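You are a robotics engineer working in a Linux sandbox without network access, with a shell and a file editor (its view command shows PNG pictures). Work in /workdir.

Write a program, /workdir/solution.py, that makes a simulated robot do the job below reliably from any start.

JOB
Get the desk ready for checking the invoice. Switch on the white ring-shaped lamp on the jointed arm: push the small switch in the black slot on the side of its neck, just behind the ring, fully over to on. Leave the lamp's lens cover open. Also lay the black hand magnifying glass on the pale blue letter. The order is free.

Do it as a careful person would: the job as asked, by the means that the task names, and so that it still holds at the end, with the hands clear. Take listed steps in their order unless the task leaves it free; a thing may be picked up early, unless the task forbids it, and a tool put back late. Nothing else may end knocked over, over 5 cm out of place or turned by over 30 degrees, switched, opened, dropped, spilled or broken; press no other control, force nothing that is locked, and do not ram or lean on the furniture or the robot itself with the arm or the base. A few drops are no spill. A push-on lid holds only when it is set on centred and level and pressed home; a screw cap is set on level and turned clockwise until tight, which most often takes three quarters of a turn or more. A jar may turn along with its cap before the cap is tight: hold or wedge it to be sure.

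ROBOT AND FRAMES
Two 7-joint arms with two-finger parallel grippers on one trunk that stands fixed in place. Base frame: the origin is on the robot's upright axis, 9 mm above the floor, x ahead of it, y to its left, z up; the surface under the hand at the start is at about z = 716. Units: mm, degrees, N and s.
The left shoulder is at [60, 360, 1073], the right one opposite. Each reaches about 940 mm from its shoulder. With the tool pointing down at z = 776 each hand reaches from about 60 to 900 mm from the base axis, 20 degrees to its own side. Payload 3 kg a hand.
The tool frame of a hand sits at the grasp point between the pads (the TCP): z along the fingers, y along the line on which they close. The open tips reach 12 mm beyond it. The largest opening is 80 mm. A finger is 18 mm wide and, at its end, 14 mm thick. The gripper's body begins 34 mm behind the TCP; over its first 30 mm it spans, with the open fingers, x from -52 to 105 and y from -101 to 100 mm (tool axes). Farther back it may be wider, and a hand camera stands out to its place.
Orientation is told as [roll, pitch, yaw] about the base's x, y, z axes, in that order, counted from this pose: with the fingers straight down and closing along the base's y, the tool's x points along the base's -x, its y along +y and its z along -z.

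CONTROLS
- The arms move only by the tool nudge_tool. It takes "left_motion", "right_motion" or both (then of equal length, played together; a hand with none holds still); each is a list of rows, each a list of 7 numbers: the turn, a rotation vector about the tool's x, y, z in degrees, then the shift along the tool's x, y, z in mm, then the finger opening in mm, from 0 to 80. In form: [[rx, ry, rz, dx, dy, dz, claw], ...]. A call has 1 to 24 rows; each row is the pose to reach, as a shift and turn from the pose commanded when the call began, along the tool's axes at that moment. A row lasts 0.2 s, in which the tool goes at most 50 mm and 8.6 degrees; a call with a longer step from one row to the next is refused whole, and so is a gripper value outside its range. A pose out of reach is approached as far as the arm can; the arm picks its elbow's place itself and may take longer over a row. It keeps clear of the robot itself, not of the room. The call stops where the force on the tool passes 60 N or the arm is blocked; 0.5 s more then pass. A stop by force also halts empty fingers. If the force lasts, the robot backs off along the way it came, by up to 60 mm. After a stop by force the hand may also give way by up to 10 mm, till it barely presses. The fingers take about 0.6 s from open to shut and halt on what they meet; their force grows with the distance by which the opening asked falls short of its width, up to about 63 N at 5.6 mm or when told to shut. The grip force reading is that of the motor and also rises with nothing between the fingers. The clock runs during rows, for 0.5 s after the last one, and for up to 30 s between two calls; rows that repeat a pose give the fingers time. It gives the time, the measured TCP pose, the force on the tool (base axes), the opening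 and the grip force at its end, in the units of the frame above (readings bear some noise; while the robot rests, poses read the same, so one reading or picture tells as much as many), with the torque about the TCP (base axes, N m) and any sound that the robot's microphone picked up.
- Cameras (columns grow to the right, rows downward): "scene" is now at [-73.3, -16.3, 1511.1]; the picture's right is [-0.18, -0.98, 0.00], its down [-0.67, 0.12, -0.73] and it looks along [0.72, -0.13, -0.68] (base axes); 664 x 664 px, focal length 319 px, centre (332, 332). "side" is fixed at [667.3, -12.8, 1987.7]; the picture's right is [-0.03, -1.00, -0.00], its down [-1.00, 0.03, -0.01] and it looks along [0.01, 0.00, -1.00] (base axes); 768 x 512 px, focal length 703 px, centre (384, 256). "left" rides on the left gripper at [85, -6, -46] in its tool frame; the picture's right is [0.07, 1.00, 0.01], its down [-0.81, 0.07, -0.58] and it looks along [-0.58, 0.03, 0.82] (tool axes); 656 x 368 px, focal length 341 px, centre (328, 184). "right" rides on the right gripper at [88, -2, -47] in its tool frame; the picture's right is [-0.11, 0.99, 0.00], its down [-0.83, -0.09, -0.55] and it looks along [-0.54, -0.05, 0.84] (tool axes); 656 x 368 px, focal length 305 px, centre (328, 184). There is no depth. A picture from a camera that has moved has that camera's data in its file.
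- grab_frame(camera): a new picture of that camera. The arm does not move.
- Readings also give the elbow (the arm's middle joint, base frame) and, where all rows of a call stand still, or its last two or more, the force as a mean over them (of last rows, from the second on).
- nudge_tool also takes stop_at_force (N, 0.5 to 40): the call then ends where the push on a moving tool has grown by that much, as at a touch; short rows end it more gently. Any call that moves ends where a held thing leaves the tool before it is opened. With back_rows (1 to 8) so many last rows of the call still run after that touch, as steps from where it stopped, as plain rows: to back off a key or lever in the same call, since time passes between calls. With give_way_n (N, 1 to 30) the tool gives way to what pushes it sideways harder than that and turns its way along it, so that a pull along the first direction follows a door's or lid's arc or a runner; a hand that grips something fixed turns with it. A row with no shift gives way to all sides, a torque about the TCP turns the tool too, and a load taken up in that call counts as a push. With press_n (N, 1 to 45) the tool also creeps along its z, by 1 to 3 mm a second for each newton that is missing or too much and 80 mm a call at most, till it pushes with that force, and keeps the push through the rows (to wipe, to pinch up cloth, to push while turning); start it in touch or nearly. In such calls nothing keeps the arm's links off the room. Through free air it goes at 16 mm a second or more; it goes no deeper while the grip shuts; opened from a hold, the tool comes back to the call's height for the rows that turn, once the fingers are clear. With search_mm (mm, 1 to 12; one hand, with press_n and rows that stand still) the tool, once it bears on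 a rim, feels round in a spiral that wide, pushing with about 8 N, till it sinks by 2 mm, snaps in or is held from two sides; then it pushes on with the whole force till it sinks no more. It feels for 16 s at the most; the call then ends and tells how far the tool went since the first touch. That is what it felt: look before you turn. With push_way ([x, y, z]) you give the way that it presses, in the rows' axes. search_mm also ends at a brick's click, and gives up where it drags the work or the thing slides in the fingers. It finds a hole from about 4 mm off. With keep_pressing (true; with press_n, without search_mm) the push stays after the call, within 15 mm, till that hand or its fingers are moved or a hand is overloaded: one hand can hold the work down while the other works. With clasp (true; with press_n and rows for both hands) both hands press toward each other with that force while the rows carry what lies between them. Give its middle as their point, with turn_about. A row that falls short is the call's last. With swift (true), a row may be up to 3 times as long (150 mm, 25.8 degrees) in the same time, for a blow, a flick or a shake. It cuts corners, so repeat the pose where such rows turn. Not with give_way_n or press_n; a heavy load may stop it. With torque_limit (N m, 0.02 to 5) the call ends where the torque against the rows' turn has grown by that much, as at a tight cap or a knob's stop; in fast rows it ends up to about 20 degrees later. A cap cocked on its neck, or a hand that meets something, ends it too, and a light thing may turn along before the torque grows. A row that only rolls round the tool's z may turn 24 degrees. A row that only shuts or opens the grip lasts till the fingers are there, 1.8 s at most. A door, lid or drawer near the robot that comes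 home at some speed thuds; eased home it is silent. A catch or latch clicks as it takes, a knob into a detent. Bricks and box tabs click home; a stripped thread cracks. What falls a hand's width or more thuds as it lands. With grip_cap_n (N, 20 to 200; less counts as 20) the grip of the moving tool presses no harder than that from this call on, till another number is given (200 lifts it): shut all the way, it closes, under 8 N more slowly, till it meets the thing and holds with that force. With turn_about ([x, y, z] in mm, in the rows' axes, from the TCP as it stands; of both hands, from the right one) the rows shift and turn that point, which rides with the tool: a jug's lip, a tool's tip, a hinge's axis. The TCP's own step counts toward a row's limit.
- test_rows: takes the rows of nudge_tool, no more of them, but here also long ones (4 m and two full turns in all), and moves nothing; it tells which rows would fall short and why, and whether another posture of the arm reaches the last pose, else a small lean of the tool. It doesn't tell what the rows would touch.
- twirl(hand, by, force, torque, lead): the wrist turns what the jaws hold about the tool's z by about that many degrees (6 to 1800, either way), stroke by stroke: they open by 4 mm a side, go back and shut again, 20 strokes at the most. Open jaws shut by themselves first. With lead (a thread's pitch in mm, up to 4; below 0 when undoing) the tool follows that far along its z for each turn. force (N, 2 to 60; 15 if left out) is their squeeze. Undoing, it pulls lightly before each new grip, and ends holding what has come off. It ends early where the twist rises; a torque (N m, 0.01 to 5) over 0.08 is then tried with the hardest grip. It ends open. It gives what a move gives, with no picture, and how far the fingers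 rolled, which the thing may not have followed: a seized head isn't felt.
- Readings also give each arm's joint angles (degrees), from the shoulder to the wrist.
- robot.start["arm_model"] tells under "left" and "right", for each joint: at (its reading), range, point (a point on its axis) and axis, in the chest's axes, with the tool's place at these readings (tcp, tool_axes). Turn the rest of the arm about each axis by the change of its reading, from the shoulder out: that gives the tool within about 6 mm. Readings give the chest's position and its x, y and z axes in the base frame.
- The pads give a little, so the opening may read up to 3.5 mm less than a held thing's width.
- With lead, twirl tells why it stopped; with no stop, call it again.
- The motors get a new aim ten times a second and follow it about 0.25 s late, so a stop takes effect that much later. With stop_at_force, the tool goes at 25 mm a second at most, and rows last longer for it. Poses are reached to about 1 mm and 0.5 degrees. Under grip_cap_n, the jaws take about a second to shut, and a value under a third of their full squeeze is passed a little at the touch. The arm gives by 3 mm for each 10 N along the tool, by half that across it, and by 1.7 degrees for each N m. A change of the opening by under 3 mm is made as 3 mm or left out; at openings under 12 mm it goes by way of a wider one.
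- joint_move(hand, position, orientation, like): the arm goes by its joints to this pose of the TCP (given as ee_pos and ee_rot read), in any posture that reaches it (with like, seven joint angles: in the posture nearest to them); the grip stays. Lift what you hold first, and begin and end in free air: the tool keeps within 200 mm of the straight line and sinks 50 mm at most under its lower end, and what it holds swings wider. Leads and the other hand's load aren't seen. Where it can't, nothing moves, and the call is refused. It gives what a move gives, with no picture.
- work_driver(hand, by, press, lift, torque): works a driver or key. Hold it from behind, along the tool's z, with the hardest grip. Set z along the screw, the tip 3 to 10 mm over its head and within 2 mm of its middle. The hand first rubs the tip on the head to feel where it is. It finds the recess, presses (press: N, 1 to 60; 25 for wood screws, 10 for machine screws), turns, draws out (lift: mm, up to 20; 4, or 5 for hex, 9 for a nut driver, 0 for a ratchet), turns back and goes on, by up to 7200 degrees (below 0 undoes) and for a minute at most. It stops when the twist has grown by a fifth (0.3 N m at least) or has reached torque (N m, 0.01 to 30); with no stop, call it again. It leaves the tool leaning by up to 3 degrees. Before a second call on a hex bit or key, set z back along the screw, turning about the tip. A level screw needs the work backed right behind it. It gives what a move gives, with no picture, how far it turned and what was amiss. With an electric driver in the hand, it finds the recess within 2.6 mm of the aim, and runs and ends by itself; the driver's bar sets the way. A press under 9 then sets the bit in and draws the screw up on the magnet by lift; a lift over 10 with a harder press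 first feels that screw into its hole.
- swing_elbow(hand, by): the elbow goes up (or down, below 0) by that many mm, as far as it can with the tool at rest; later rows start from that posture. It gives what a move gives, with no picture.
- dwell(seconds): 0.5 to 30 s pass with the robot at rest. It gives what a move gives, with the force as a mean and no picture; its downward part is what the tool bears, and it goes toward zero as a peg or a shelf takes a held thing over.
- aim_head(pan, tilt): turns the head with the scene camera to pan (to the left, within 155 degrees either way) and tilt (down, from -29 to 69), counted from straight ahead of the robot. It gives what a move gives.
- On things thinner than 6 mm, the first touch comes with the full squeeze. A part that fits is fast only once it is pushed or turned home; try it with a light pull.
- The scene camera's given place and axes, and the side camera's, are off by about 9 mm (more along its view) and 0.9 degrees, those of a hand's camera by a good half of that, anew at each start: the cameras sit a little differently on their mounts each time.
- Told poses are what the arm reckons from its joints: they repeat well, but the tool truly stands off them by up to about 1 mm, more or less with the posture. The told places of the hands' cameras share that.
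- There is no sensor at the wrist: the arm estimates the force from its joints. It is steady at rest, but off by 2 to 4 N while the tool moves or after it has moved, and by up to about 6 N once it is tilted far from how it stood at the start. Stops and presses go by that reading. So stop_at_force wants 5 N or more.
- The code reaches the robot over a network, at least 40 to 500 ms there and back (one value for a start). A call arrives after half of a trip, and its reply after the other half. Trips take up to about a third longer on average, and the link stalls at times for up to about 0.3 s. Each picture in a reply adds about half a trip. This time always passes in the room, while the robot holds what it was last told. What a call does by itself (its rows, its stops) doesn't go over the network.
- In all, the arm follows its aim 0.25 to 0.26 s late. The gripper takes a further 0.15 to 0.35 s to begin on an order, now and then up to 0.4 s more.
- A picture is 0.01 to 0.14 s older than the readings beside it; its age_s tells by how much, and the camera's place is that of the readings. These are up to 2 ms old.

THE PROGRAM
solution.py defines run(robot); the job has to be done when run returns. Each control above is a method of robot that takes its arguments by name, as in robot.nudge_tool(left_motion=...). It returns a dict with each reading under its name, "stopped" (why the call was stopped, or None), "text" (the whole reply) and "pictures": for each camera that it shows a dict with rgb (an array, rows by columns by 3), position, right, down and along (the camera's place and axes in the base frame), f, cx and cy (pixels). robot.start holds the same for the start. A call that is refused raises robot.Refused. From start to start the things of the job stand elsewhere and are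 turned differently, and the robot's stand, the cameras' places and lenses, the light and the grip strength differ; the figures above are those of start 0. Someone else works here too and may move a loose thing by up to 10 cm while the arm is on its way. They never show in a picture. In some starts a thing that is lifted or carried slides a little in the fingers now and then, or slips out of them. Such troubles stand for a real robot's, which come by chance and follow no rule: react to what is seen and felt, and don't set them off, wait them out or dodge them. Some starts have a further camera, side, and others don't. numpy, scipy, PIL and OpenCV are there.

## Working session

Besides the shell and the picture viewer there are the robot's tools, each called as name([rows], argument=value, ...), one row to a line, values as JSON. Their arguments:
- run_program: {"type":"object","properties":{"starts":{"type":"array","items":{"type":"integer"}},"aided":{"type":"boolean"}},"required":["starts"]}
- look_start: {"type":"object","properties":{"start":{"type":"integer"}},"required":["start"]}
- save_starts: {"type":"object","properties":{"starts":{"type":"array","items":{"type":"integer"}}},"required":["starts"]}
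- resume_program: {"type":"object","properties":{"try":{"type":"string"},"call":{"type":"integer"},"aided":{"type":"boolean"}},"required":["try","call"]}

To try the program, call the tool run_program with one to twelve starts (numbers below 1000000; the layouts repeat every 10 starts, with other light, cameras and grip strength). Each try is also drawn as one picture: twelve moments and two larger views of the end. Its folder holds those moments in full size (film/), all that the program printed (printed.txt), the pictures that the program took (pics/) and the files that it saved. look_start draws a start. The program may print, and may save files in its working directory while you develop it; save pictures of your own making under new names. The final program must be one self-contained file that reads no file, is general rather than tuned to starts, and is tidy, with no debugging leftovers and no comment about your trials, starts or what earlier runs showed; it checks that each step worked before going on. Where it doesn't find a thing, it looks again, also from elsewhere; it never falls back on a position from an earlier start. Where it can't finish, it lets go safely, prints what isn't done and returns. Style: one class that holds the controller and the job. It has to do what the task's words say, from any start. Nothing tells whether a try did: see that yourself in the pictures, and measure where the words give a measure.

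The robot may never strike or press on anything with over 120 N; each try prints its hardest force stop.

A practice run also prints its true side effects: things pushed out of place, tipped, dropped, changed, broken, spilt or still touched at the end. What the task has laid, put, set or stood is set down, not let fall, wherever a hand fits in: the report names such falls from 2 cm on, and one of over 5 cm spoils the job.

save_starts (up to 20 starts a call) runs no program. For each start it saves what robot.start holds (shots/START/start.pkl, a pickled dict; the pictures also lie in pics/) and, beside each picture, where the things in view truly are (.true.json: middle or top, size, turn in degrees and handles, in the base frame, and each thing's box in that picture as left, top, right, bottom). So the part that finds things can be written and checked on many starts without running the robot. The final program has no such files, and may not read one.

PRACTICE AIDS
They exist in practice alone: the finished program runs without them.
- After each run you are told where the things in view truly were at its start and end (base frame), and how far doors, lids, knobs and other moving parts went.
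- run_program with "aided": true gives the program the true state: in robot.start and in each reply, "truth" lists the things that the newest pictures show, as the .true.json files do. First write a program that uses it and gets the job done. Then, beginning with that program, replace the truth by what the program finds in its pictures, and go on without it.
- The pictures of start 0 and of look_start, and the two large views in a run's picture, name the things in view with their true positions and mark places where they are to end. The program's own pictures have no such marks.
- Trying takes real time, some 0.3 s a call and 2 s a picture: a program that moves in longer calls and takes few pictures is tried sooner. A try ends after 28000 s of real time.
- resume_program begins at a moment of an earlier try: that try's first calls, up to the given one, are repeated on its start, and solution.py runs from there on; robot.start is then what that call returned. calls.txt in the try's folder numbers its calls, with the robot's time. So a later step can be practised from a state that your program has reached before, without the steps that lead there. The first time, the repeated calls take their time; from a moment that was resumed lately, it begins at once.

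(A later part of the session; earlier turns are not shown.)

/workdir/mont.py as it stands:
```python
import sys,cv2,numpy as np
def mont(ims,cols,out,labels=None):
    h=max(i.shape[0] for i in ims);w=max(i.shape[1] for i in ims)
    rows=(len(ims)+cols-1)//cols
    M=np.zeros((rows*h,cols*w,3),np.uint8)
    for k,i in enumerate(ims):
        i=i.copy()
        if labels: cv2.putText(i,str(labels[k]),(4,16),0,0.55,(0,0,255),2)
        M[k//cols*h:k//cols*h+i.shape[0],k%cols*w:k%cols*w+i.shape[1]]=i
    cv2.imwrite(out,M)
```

View /workdir/v/side.png

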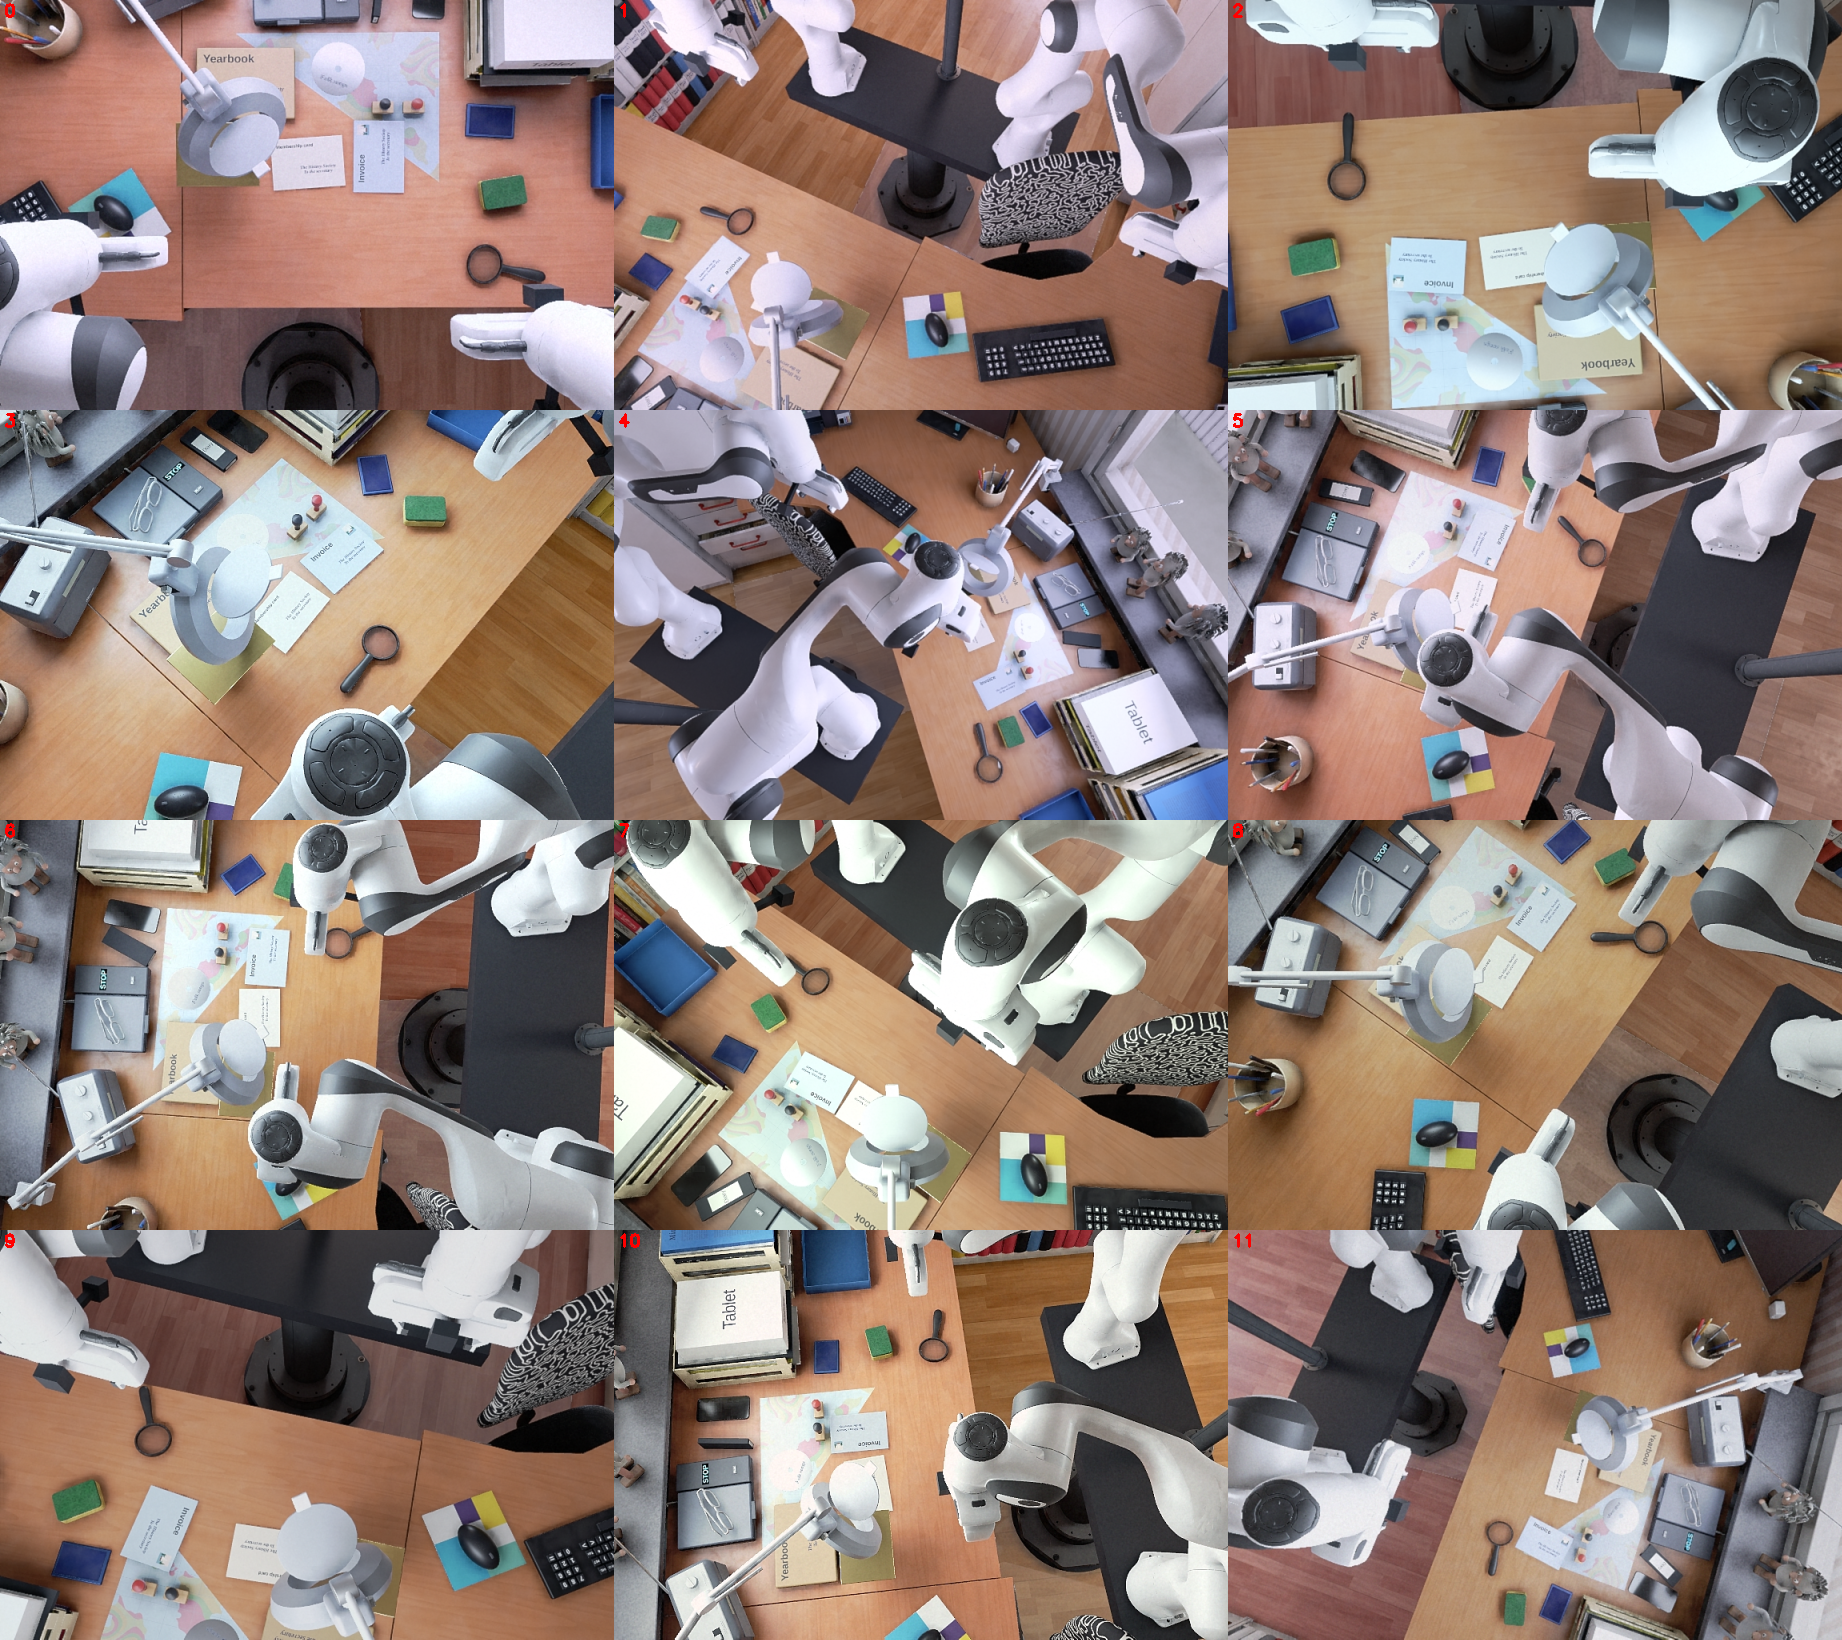

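View /workdir/v/scene.png

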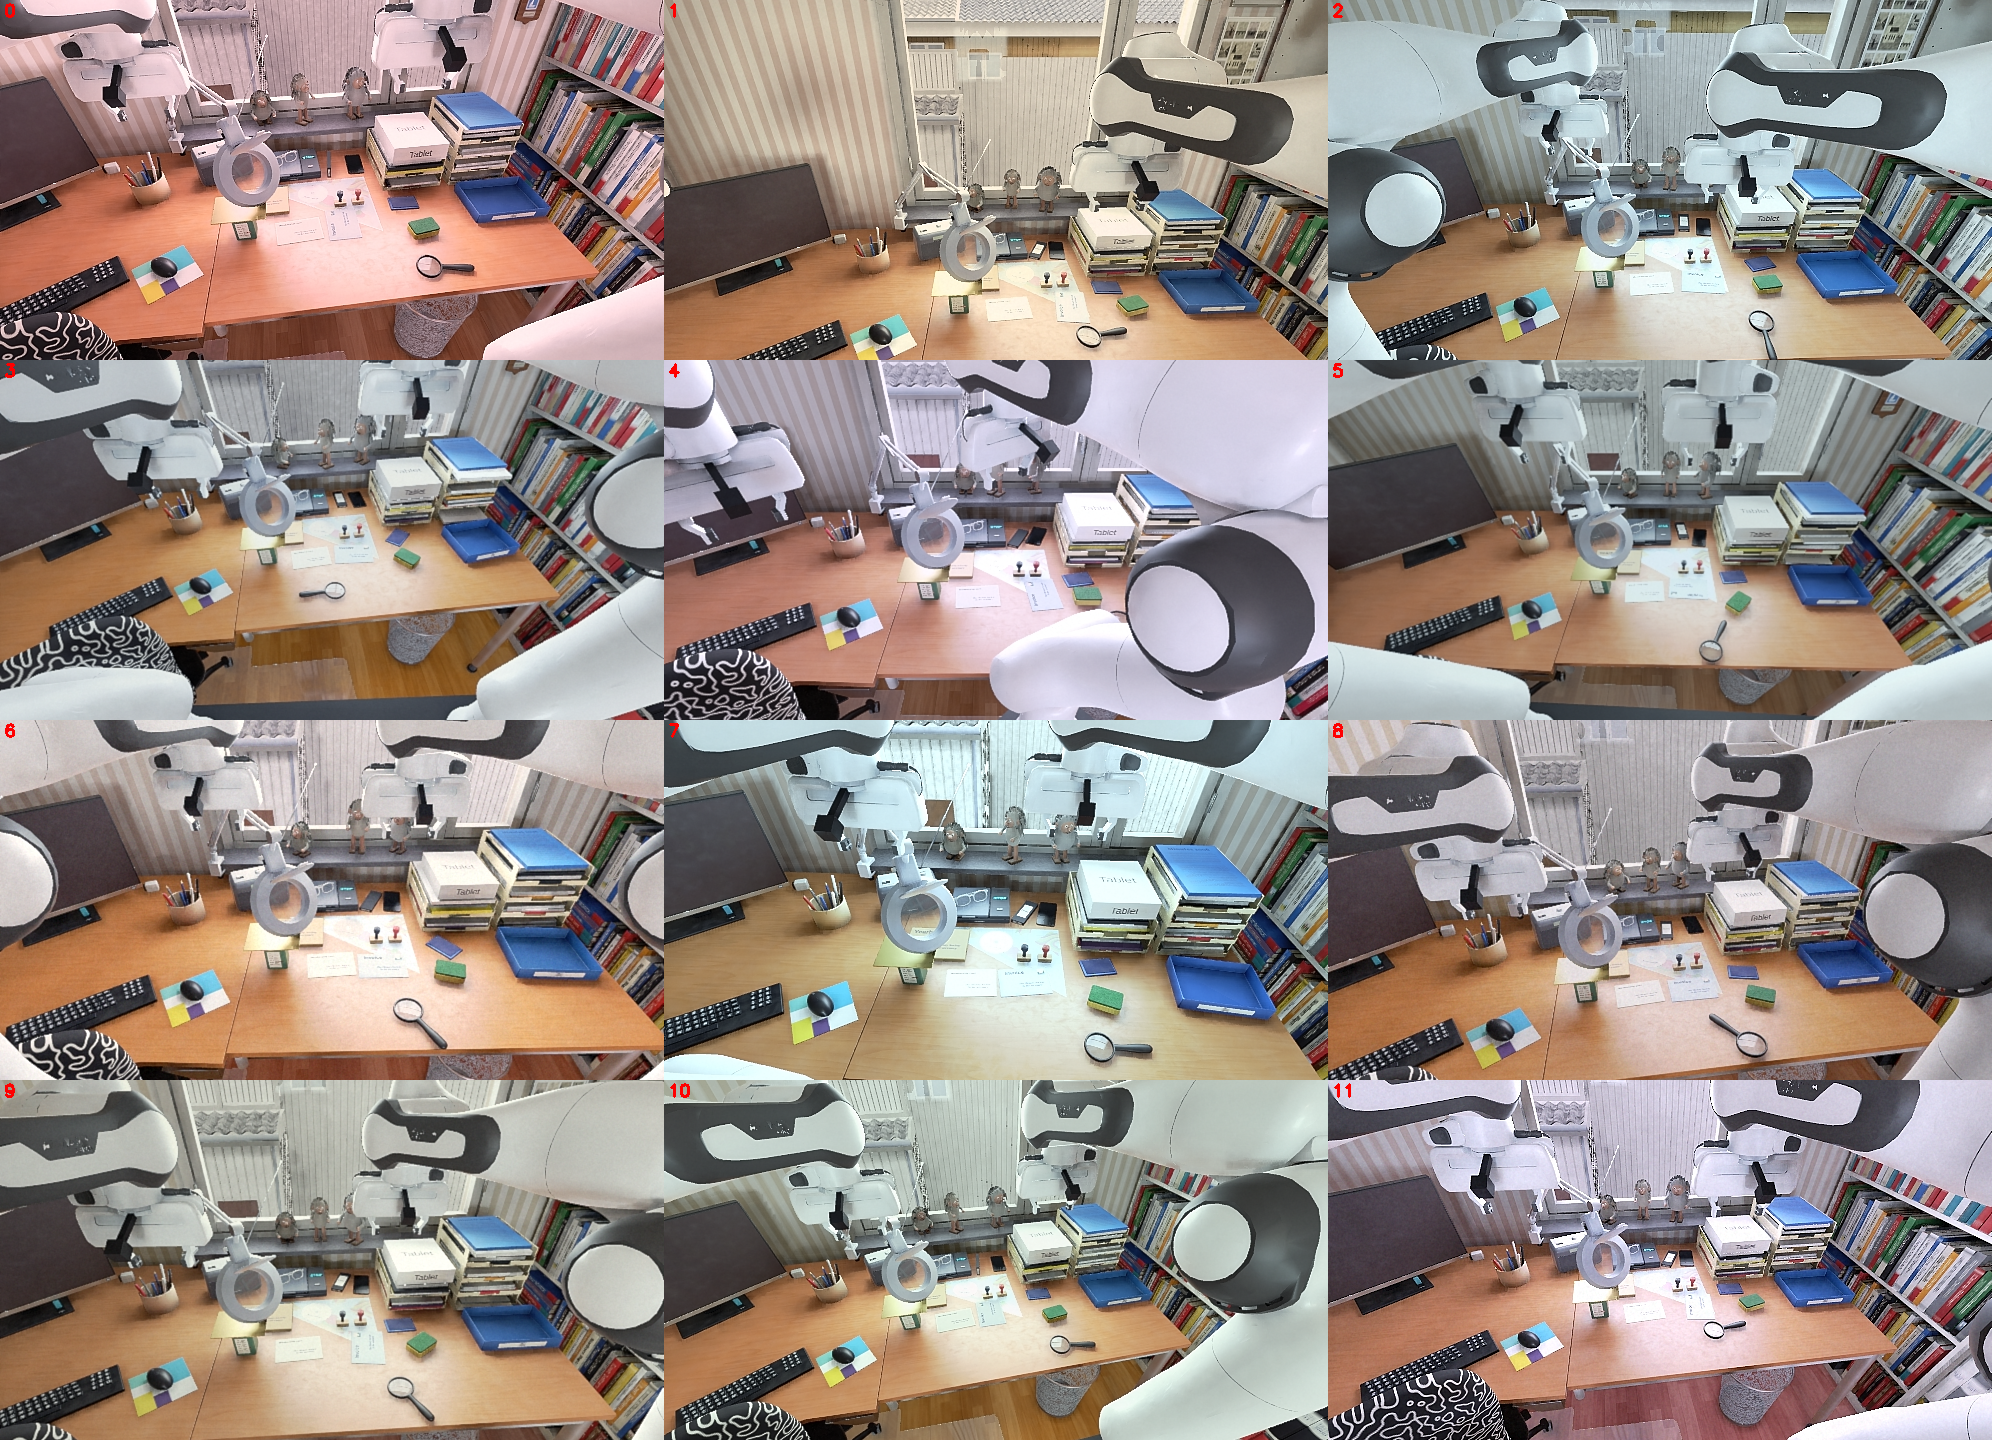

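View /workdir/v/left.png

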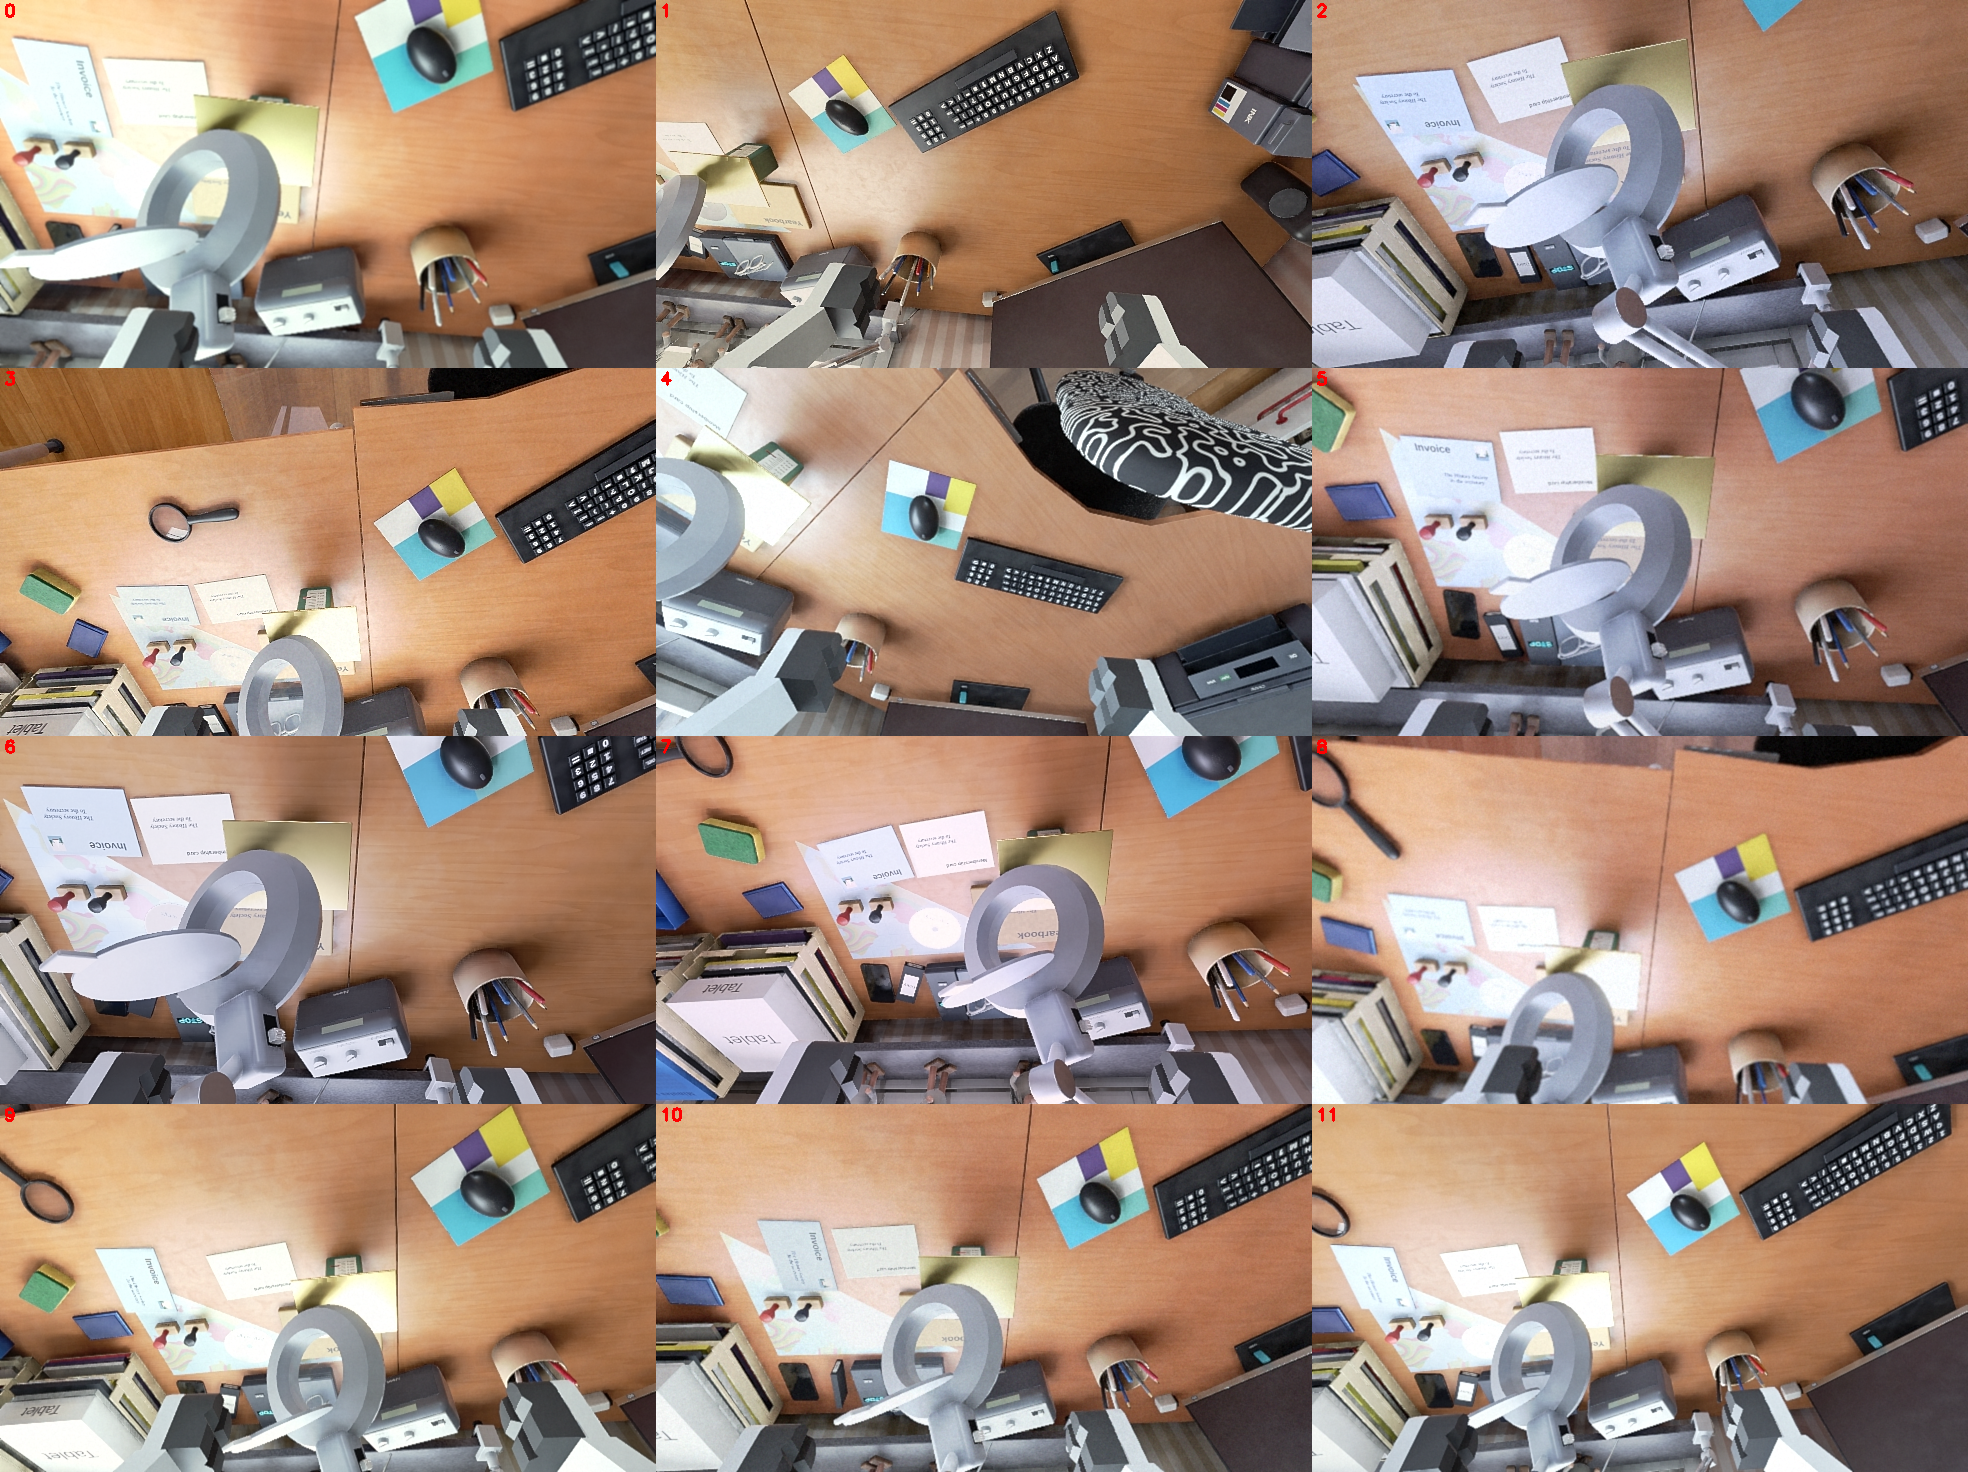

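```bash
cd /workdir && cat > base.py <<'E'
import numpy as np, pickle, cv2
from scipy.spatial.transform import Rotation as Rot
R0=np.diag([-1.,1,-1])
Z=np.array([0,0,1.])
def unit(v): v=np.asarray(v,float); return v/np.linalg.norm(v)
def frame(z,xh):
    z=unit(z); x=unit(xh-z*(z@xh)); return np.c_[x,np.cross(z,x),z]
class B:
    def __init__(s,robot):
        s.r=robot; s.last=robot.start; s.log=[]; s.T={}; s.up(robot.start)
        s.claw={h:min(80,robot.start[h+'_width']) for h in('left','right')}
    def up(s,o):
        if 'left_ee_pos' in o: s.last=o
        tr=o.get('truth') or []
        if isinstance(tr,dict): tr=tr['things']
        for t in tr: s.T[t['name']]=t
        return o
    def pose(s,h):
        return Rot.from_euler('xyz',s.last[h+'_ee_rot'],degrees=True).as_matrix()@R0,np.array(s.last[h+'_ee_pos'])
    def move(s,h,R,p,claw=None,step=40,ang=7,hold=0,**k):
        if claw is not None: s.claw[h]=claw
        while True:
            Rc,pc=s.pose(h)
            rv=Rot.from_matrix(Rc.T@R).as_rotvec(degrees=True); d=Rc.T@(p-pc)
            n=max(1,int(np.ceil(max(np.linalg.norm(rv)/ang,np.linalg.norm(d)/step))))
            m=min(n,24-hold)
            rows=[[*map(float,rv*i/n),*map(float,d*i/n),float(s.claw[h])] for i in range(1,m+1)]
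            if m==n: rows+= [rows[-1]]*hold
            o=s.up(s.r.nudge_tool(**{h+'_motion':rows},**k))
            if m==n or o['stopped']: break
        Rc,pc=s.pose(h)
        print('t',o['t'],h,'err',np.round(pc-p,1),round(np.degrees(Rot.from_matrix(Rc.T@R).magnitude()),1),'F',o[h+'_ft_force'],'w',o[h+'_width'],'q',o[h+'_joint angles'],o['stopped'],list(o.get('pictures',{})))
        return o
    def grab(s,c,tag=''):
        o=s.up(s.r.grab_frame(camera=c))
        s.log.append(dict(cam=c,tag=tag,pic=o['pictures'][c],state={k:v for k,v in s.last.items() if k not in('pictures',)},truth=dict(s.T)))
        return o
    def save(s): pickle.dump(s.log,open('log.pkl','wb'))
E
cat > ex1.py <<'E'
def run(robot):
    b=B(robot)
    sw=b.T['magnifier lamp switch']; c=np.array(sw['centre']); a=unit(sw['axis'])
    u=unit([a[0],a[1],0]); n=np.cross(u,Z); w=np.cross(n,a); w*=np.sign(w[2])
    print(u,n,w)
    h='left' if c[1]>-200 else 'right'
    R,p=b.pose(h); pic=robot.start['pictures'][h]
    Rc=R.T@np.c_[pic['right'],pic['down'],pic['along']]; pc=R.T@(pic['position']-p)
    def look(eye,tgt,xh,claw=80):
        al=unit(tgt-eye); dn=unit(-xh-al*(al@-xh)); C=np.c_[np.cross(dn,al),dn,al]
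        R=C@Rc.T; U,_,V=np.linalg.svd(R); R=U@V
        b.move(h,R,eye-R@pc,claw); o=b.grab(h); return o
    o=look(c+unit(n*.6+u*.4+Z*.7)*330,c+a*40,u); print(o['text'],o.keys())
    look(c+unit(n*.8+u*.4+Z*.4)*300,c+a*40,u)
    look(c+unit(n*.9+u*.3+Z*.3)*190,c,u)
    look(c+unit(n*.9+u*.0+Z*.1)*190,c,u)
    look(c+unit(n*.7+u*.0+Z*.7)*190,c,u)
    look(c+unit(n*.7+u*.6+Z*.4)*190,c,u)
    # push
    R=frame(-n*np.cos(.6)+a*np.sin(.6),w)
    b.move(h,R,c+n*60-a*40,0,hold=3); b.grab(h)
    b.move(h,R,c+n*16-a*40,0,step=10); b.grab(h)
    for k in range(12):
        o=b.move(h,R,c+n*16-a*(36-3*k),0,step=2,hold=2); b.grab(h)
        print({n_[15:]:(t['now'],t['centre']) for n_,t in b.T.items() if 'lamp' in n_}, [l for l in o['text'].split('\n') if 'sound' in l])
    print(o['text'])
    b.move(h,R,c+n*80-a*40,0,step=10); b.grab(h)
    look(c+unit(n*.9+u*.3+Z*.3)*190,c,u)
    b.grab('scene')
    b.save()
E
cat base.py ex1.py > solution.py
```

```text
(no output)
```

run_program(starts=[0], aided=true)

```text
start 0: the program ran to its end; ended at 40 s after 45 calls; force stops 0; side effects: none; picture: runs/002_start0/film.png
truly, at the start (base frame, mm): magnifier lamp switch middle [832.0, 176.0, 1076.0], slid to 0.0 (shut 0.0, open 14.0); magnifying glass middle [503.0, -452.0, 725.0], turned 75.0 degrees; blue letter middle [764.0, -176.0, 719.0], turned -2.0 degrees; magnifier lamp lens cover middle [761.0, 87.0, 1067.0], turned to 104.6 degrees (shut 0.0, open 110.0); magnifier lamp head middle [806.0, 119.0, 965.0], turned to 10.0 degrees (shut -80.0, open 40.0); magnifier lamp upper arm middle [973.0, 236.0, 1163.0], turned to -15.0 degrees (shut -15.0, open 85.0); letter scale pan middle [769.0, 167.0, 839.0], slid to 35.6 (shut -2.0, open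 52.0)
truly, at the end (base frame, mm): magnifier lamp switch middle [831.0, 175.0, 1071.0], slid to 0.3 (shut 0.0, open 14.0); magnifying glass middle [503.0, -452.0, 725.0], turned 75.0 degrees; blue letter middle [766.0, -176.0, 719.0], turned -2.0 degrees; magnifier lamp lens cover middle [760.0, 85.0, 1062.0], turned to 104.5 degrees (shut 0.0, open 110.0); magnifier lamp upper arm middle [971.0, 234.0, 1159.0], turned to -15.0 degrees (shut -15.0, open 85.0); magnifier lamp head middle [806.0, 118.0, 960.0], turned to 10.0 degrees (shut -80.0, open 40.0); letter scale pan middle [770.0, 167.0, 834.0], slid to 41.1 (shut -2.0, open 52.0); letter scale middle [774.0, 167.0, 755.0], turned -92.0 degrees; computer mouse middle [656.0, 422.0, 736.0], turned -42.0 degrees; mouse mat middle [641.0, 413.0, 718.0], turned -60.0 degrees; brown packet middle [938.0, 117.0, 726.0], turned -91.0 degrees; magnifier lamp lower arm middle [1199.0, 394.0, 1006.0], turned to 55.5 degrees (shut -5.0, open 60.0)
truly, parts that move: magnifier lamp switch slides from 0 (shut) to 14 (open) mm: 0 at the start, 0 to 0.6 on the way, 0.3 at the end; magnifier lamp lens cover turns from 0 (shut) to 110 (open) degrees: 104.6 at the start, 104.5 to 104.6 on the way, 104.5 at the end; magnifier lamp head turns from -80 (shut) to 40 (open) degrees: 10 at the start, 10 to 10 on the way, 10 at the end; magnifier lamp upper arm turns from -15 (shut) to 85 (open) degrees: -15 at the start, -15 to -15 on the way, -15 at the end; letter scale pan slides from -2 (shut) to 52 (open) mm: 35.6 at the start, 35.6 to 41.1 on the way, 41.1 at the end; radio power switch slides from 0 (shut) to 14 (open) mm: 0 at the start, 0 to 0 on the way, 0 at the end; magnifier lamp lower arm turns from -5 (shut) to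 60 (open) degrees: 55 at the start, 55 to 55.5 on the way, 55.5 at the end; radio volume dial turns from 0 (shut) to 240 (open) degrees: 0 at the start, 0 to 0 on the way, 0 at the end
 965.0]), 'upper arm': (-15.0, [973.0, 236.0, 1163.0]), 'lower arm': (55.0, [1199.0, 395.0, 1007.0])} []
t 30.4 left err [ 0.1 -0.1 -0.2] 0.2 F [-1.6, 0.7, 0.2] w 0.0 q [4.3, 35.1, -1.9, 78.4, 68.5, 61.9, 19.3] None []
{'switch': (0.0, [832.0, 176.0, 1076.0]), 'lens cover': (104.6, [761.0, 87.0, 1067.0]), 'head': (10.0, [806.0, 119.0, 965.0]), 'upper arm': (-15.0, [973.0, 236.0, 1163.0]), 'lower arm': (55.0, [1199.0, 395.0, 1007.0])} []
t 32.0 left err [-0.5  0.5  0.6] 0.3 F [-0.3, 1.2, 0.9] w 0.0 q [4.5, 34.8, -2.0, 79.0, 68.3, 61.4, 19.0] None []
{'switch': (0.1, [832.0, 176.0, 1075.0]), 'lens cover': (104.6, [760.0, 86.0, 1067.0]), 'head': (10.0, [806.0, 119.0, 965.0]), 'upper arm': (-15.0, [973.0, 236.0, 1163.0]), 'lower arm': (55.0, [1199.0, 395.0, 1007.0])} []
t 33.6 left err [0.5 0.9 2.2] 0.5 F [-0.3, 0.2, 4.4] w 0.0 q [4.6, 34.7, -2.0, 79.4, 68.4, 60.9, 19.4] None []
{'switch': (0.4, [832.0, 176.0, 1075.0]), 'lens cover': (104.6, [761.0, 86.0, 1066.0]), 'head': (10.0, [806.0, 118.0, 964.0]), 'upper arm': (-15.0, [973.0, 235.0, 1162.0]), 'lower arm': (55.1, [1199.0, 395.0, 1007.0])} []
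t 35.4 left err [ 0.3  0.4 -0.1] 0.4 F [3.1, 1.5, 4.4] w 0.0 q [4.4, 34.8, -1.7, 79.9, 69.1, 61.0, 18.4] None []
{'switch': (0.6, [831.0, 175.0, 1071.0]), 'lens cover': (104.5, [760.0, 85.0, 1062.0]), 'head': (10.0, [806.0, 118.0, 960.0]), 'upper arm': (-15.0, [971.0, 234.0, 1159.0]), 'lower arm': (55.5, [1199.0, 394.0, 1006.0])} []
t: 35.4
left_ee_pos: [824.2, 190.3, 1078.6]
left_ee_rot: [-55.9, 27.1, 35.2]
left_ft_force: [3.1, 1.5, 4.4]
left_mean force: [3.1, 1.57, 4.48]
left_torque: [0.25, 0.21, 0.1]
left_width: 0.0
left_finger_force: 47.6
left_joint angles: [4.4, 34.8, -1.7, 79.9, 69.1, 61.0, 18.4]
left_elbow: [307.9, 344.1, 1284.9]
right_ee_pos: [509.3, -276.1, 1284.9]
right_ee_rot: [0.0, -0.1, 0.0]
right_ft_force: [0.0, -3.2, 0.4]
right_mean force: [0.15, -3.36, 0.42]
right_torque: [0.2, 0.09, 0.06]
right_width: 80.2
right_finger_force: 0.1
right_joint angles: [5.3, -16.9, 4.3, 105.4, 1.2, 91.4, 9.4]
right_elbow: [46.0, -355.1, 1399.0]
left joints allow a turn about the tool's z of: [230.0, -100.0]
chest position: [-0.1, 0.1, 1073.0]
chest axes: [[1.0, 0.0, 0.0], [0.0, 1.0, -0.0001], [0.0, 0.0001, 1.0]]
head pan, tilt: [-10.2, 43.1]
t 37.9 left err [-0.4 -1.7 -2.6] 0.4 F [0.4, -0.9, -0.3] w 0.0 q [0.2, 28.8, -3.3, 84.7, 67.2, 66.7, 17.2] None []
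t 39.7 left err [ 0.2 -0.3 -0.1] 0.1 F [-0.3, -1.6, -0.2] w 79.8 q [-6.8, 26.9, 1.0, 91.0, 77.9, 72.3, -22.8] None []
```

```bash
cd /workdir; ls runs runs/002_start0 runs/002_start0/pics | head -100; head -c 3500 runs/002_start0/printed.txt
```

```text
runs:
002_start0

runs/002_start0:
calls.txt
film
film.png
log.pkl
pics
printed.txt
solution.py

runs/002_start0/pics:
000_left.json
000_left.png
000_right.json
000_right.png
000_scene.json
000_scene.png
000_side.json
000_side.png
002_left.json
002_left.png
004_left.json
004_left.png
007_left.json
007_left.png
009_left.json
009_left.png
011_left.json
011_left.png
014_left.json
014_left.png
016_left.json
016_left.png
018_left.json
018_left.png
021_left.json
021_left.png
023_left.json
023_left.png
025_left.json
025_left.png
027_left.json
027_left.png
030_left.json
030_left.png
032_left.json
032_left.png
034_left.json
034_left.png
036_left.json
036_left.png
039_left.json
039_left.png
041_left.json
041_left.png
043_left.json
043_left.png
046_left.json
046_left.png
048_left.json
048_left.png
050_left.json
050_left.png
051_scene.json
051_scene.png
[-0.8181917  -0.57494552  0.        ] [-0.57494552  0.8181917   0.        ] [-0.7294317  -0.51257363  0.4529875 ]
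t 2.0 left err [-0.1  0.2 -0. ] 0.3 F [0.1, 0.5, -1.7] w 80.2 q [-0.5, 9.9, -2.3, 86.2, 39.5, 81.7, 17.2] None []
taken dict_keys(['stopped', 'text', 'taken', 'truth', 'pictures'])
t 3.5 left err [-0.2 -0.4  0.7] 0.7 F [-1.0, -2.5, 0.0] w 80.2 q [-5.0, 5.9, -3.1, 108.7, 63.7, 70.0, -11.9] None []
t 5.0 left err [-0.3 -0.8 -1.3] 0.7 F [-0.4, -0.5, -1.6] w 80.2 q [-6.3, 27.0, 0.4, 90.8, 77.4, 72.7, -22.5] None []
t 6.8 left err [-0.2  0.1 -0.2] 0.2 F [-0.5, 0.2, -2.0] w 80.2 q [-13.1, 49.5, 4.3, 63.2, 77.6, 96.0, -24.1] None []
t 8.9 left err [ -4.6   6.3 -13.9] 9.0 F [-1.2, -0.4, -0.9] w 80.2 q [-7.4, 63.7, -0.5, 23.2, 60.9, 103.4, 14.4] None []
t 11.4 left err [ 0.1  0.4 -0.3] 0.3 F [-1.2, -1.2, 0.4] w 80.2 q [6.3, 13.0, -2.4, 105.8, 75.7, 42.8, -15.7] None []
t 13.8 left err [-0.7 -0.5  0.3] 0.3 F [-1.0, -1.4, 0.3] w 0.0 q [2.0, 30.5, -3.9, 81.9, 67.6, 65.8, 18.7] None []
t 15.6 left err [0.5 0.4 0.4] 0.2 F [-0.9, -0.2, 0.1] w 0.0 q [3.9, 36.4, -2.8, 73.3, 67.0, 64.5, 22.9] None []
t 17.4 left err [ 0.3 -0.2 -0.2] 0.3 F [-0.6, -1.6, -1.3] w 0.0 q [3.9, 36.1, -2.6, 74.2, 67.3, 64.0, 22.2] None []
{'switch': (0.0, [832.0, 176.0, 1076.0]), 'lens cover': (104.6, [761.0, 87.0, 1067.0]), 'head': (10.0, [806.0, 119.0, 965.0]), 'upper arm': (-15.0, [973.0, 236.0, 1163.0]), 'lower arm': (55.0, [1199.0, 395.0, 1007.0])} []
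t 19.0 left err [-0.1  0.   0.4] 0.3 F [-0.3, -1.5, 1.4] w 0.0 q [4.2, 35.9, -2.7, 74.8, 67.0, 63.6, 22.0] None []
{'switch': (0.0, [832.0, 176.0, 1076.0]), 'lens cover': (104.6, [761.0, 87.0, 1067.0]), 'head': (10.0, [806.0, 119.0, 965.0]), 'upper arm': (-15.0, [973.0, 236.0, 1163.0]), 'lower arm': (55.0, [1199.0, 395.0, 1007.0])} []
t 20.6 left err [ 0.5 -0.5  0.4] 0.5 F [-0.2, -1.4, 0.3] w 0.0 q [4.2, 35.6, -2.5, 75.7, 67.7, 62.9, 21.7] None []
{'switch': (0.0, [832.0, 176.0, 1076.0]), 'lens cover': (104.6, [761.0, 87.0, 1067.0]), 'head': (10.0, [806.0, 119.0, 965.0]), 'upper arm': (-15.0, [973.0, 236.0, 1163.0]), 'lower arm': (55.0, [1199.0, 395.0, 1007.0])} []
t 22.3 left err [-1.1  0.7 -0.2] 0.3 F [-0.7, 0.0, -1.4] w 0.0 q [4.2, 35.4, -2.6, 76.2, 67.3, 63.0, 21.1] None []
{'switch': (0.0, [832.0, 176.0, 1076.0]), 'lens cover': (104.6, [761.0, 87.0, 1067.0]), 'head': (10.0, [806.0, 119.0, 965.0]), 'upper arm': (-15.0, [973.0, 236.0, 1163.0]), 'lower arm': (55.0, [1199.0, 395.0, 1007.0])} []
t 23.9 left err [ 0.4  0.2 -0.3] 0.2 F [0.4, -0.3, -1.3] w 0.0 q [4.1, 35.7, -2.3, 76.2, 67.8, 63.0, 20.9] None []
{'switch': (0.0, [832.0, 176.0, 1076.0]), 'lens cover': (104.6, [761.0, 87.0, 1067.0]), 'head': (10.0, [806.0, 119.0, 965.0]), 'upper arm': (-15.0, [973.0, 236.0, 1163.0]), 'lower arm': (55.0, [1199.0, 395.0, 1007.0])} []
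t 25.5 left err [ 0.1 -0.3 -0.5] 0.2 F [-0.5, 1.1, -2.2] w 0.0 q [4.2, 35.5, -2.2, 76.9, 68.0, 62.7, 20.4] None []
{'switch': (0.0, [832.0, 176.0, 1076.0]), 'lens cover': (104.6, [761.0, 87.0, 1067.0]), 'head': (10.0, [806.0, 119.0, 965.0]), 'upper arm': (-15.0, [973.0, 236.0, 1163.0]), 'lower arm': (55.0, [1199.0, 395.0, 1007.0])} []
t 27.1 left err [ 0.2 -0.4  0.5] 0.3 F [-0.7, 0.5, -1.3] w 0.0 q [4.4, 35.3, -2.3, 77.3, 67.7, 62.2, 20.3] None []
{'switch': (0.0, [832.0, 176.0, 1076.0]), 'lens cover': (104.6, [761.0, 87.0, 1067.0]), 'head': (10.0, [806.0, 119.0, 965.0]), 'upper arm': (-15.0, [973.0, 236.0, 1163.0]), 'lower arm': (55.0, [1199.0, 395.0, 1007.0])} []
t 28.7 left err [0.3 0.2 0. 
```

View /workdir/runs/002_start0/film.png

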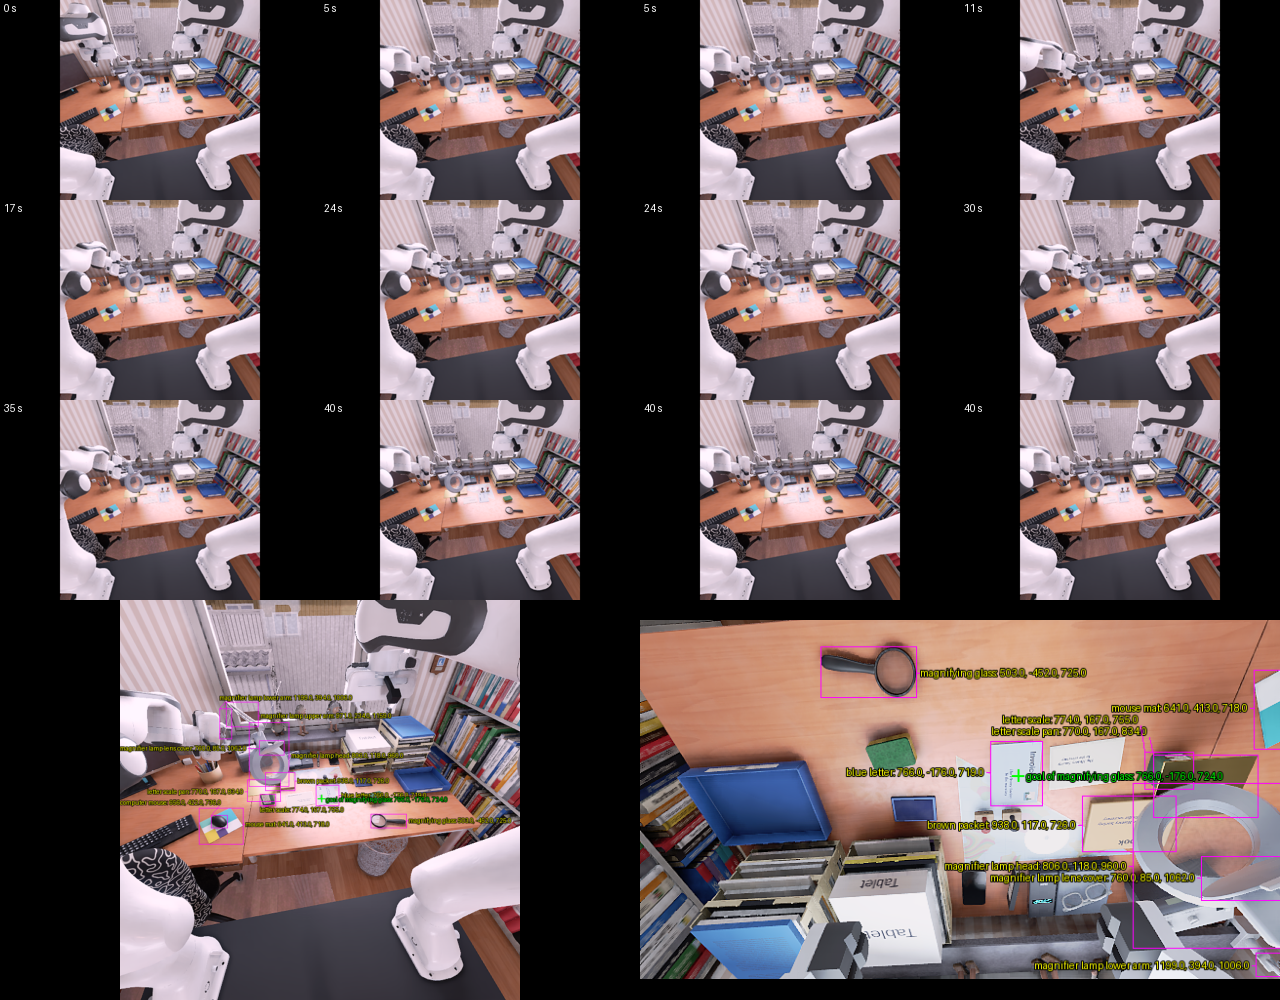

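```bash
cd /workdir && python3 -c "
from mont import *
L=['002','004','007','009','011','014','018','046','050']
mont([cv2.imread(f'runs/002_start0/pics/{s}_left.png') for s in L],3,'v/a.png',L)
"
```

```text
(no output)
```

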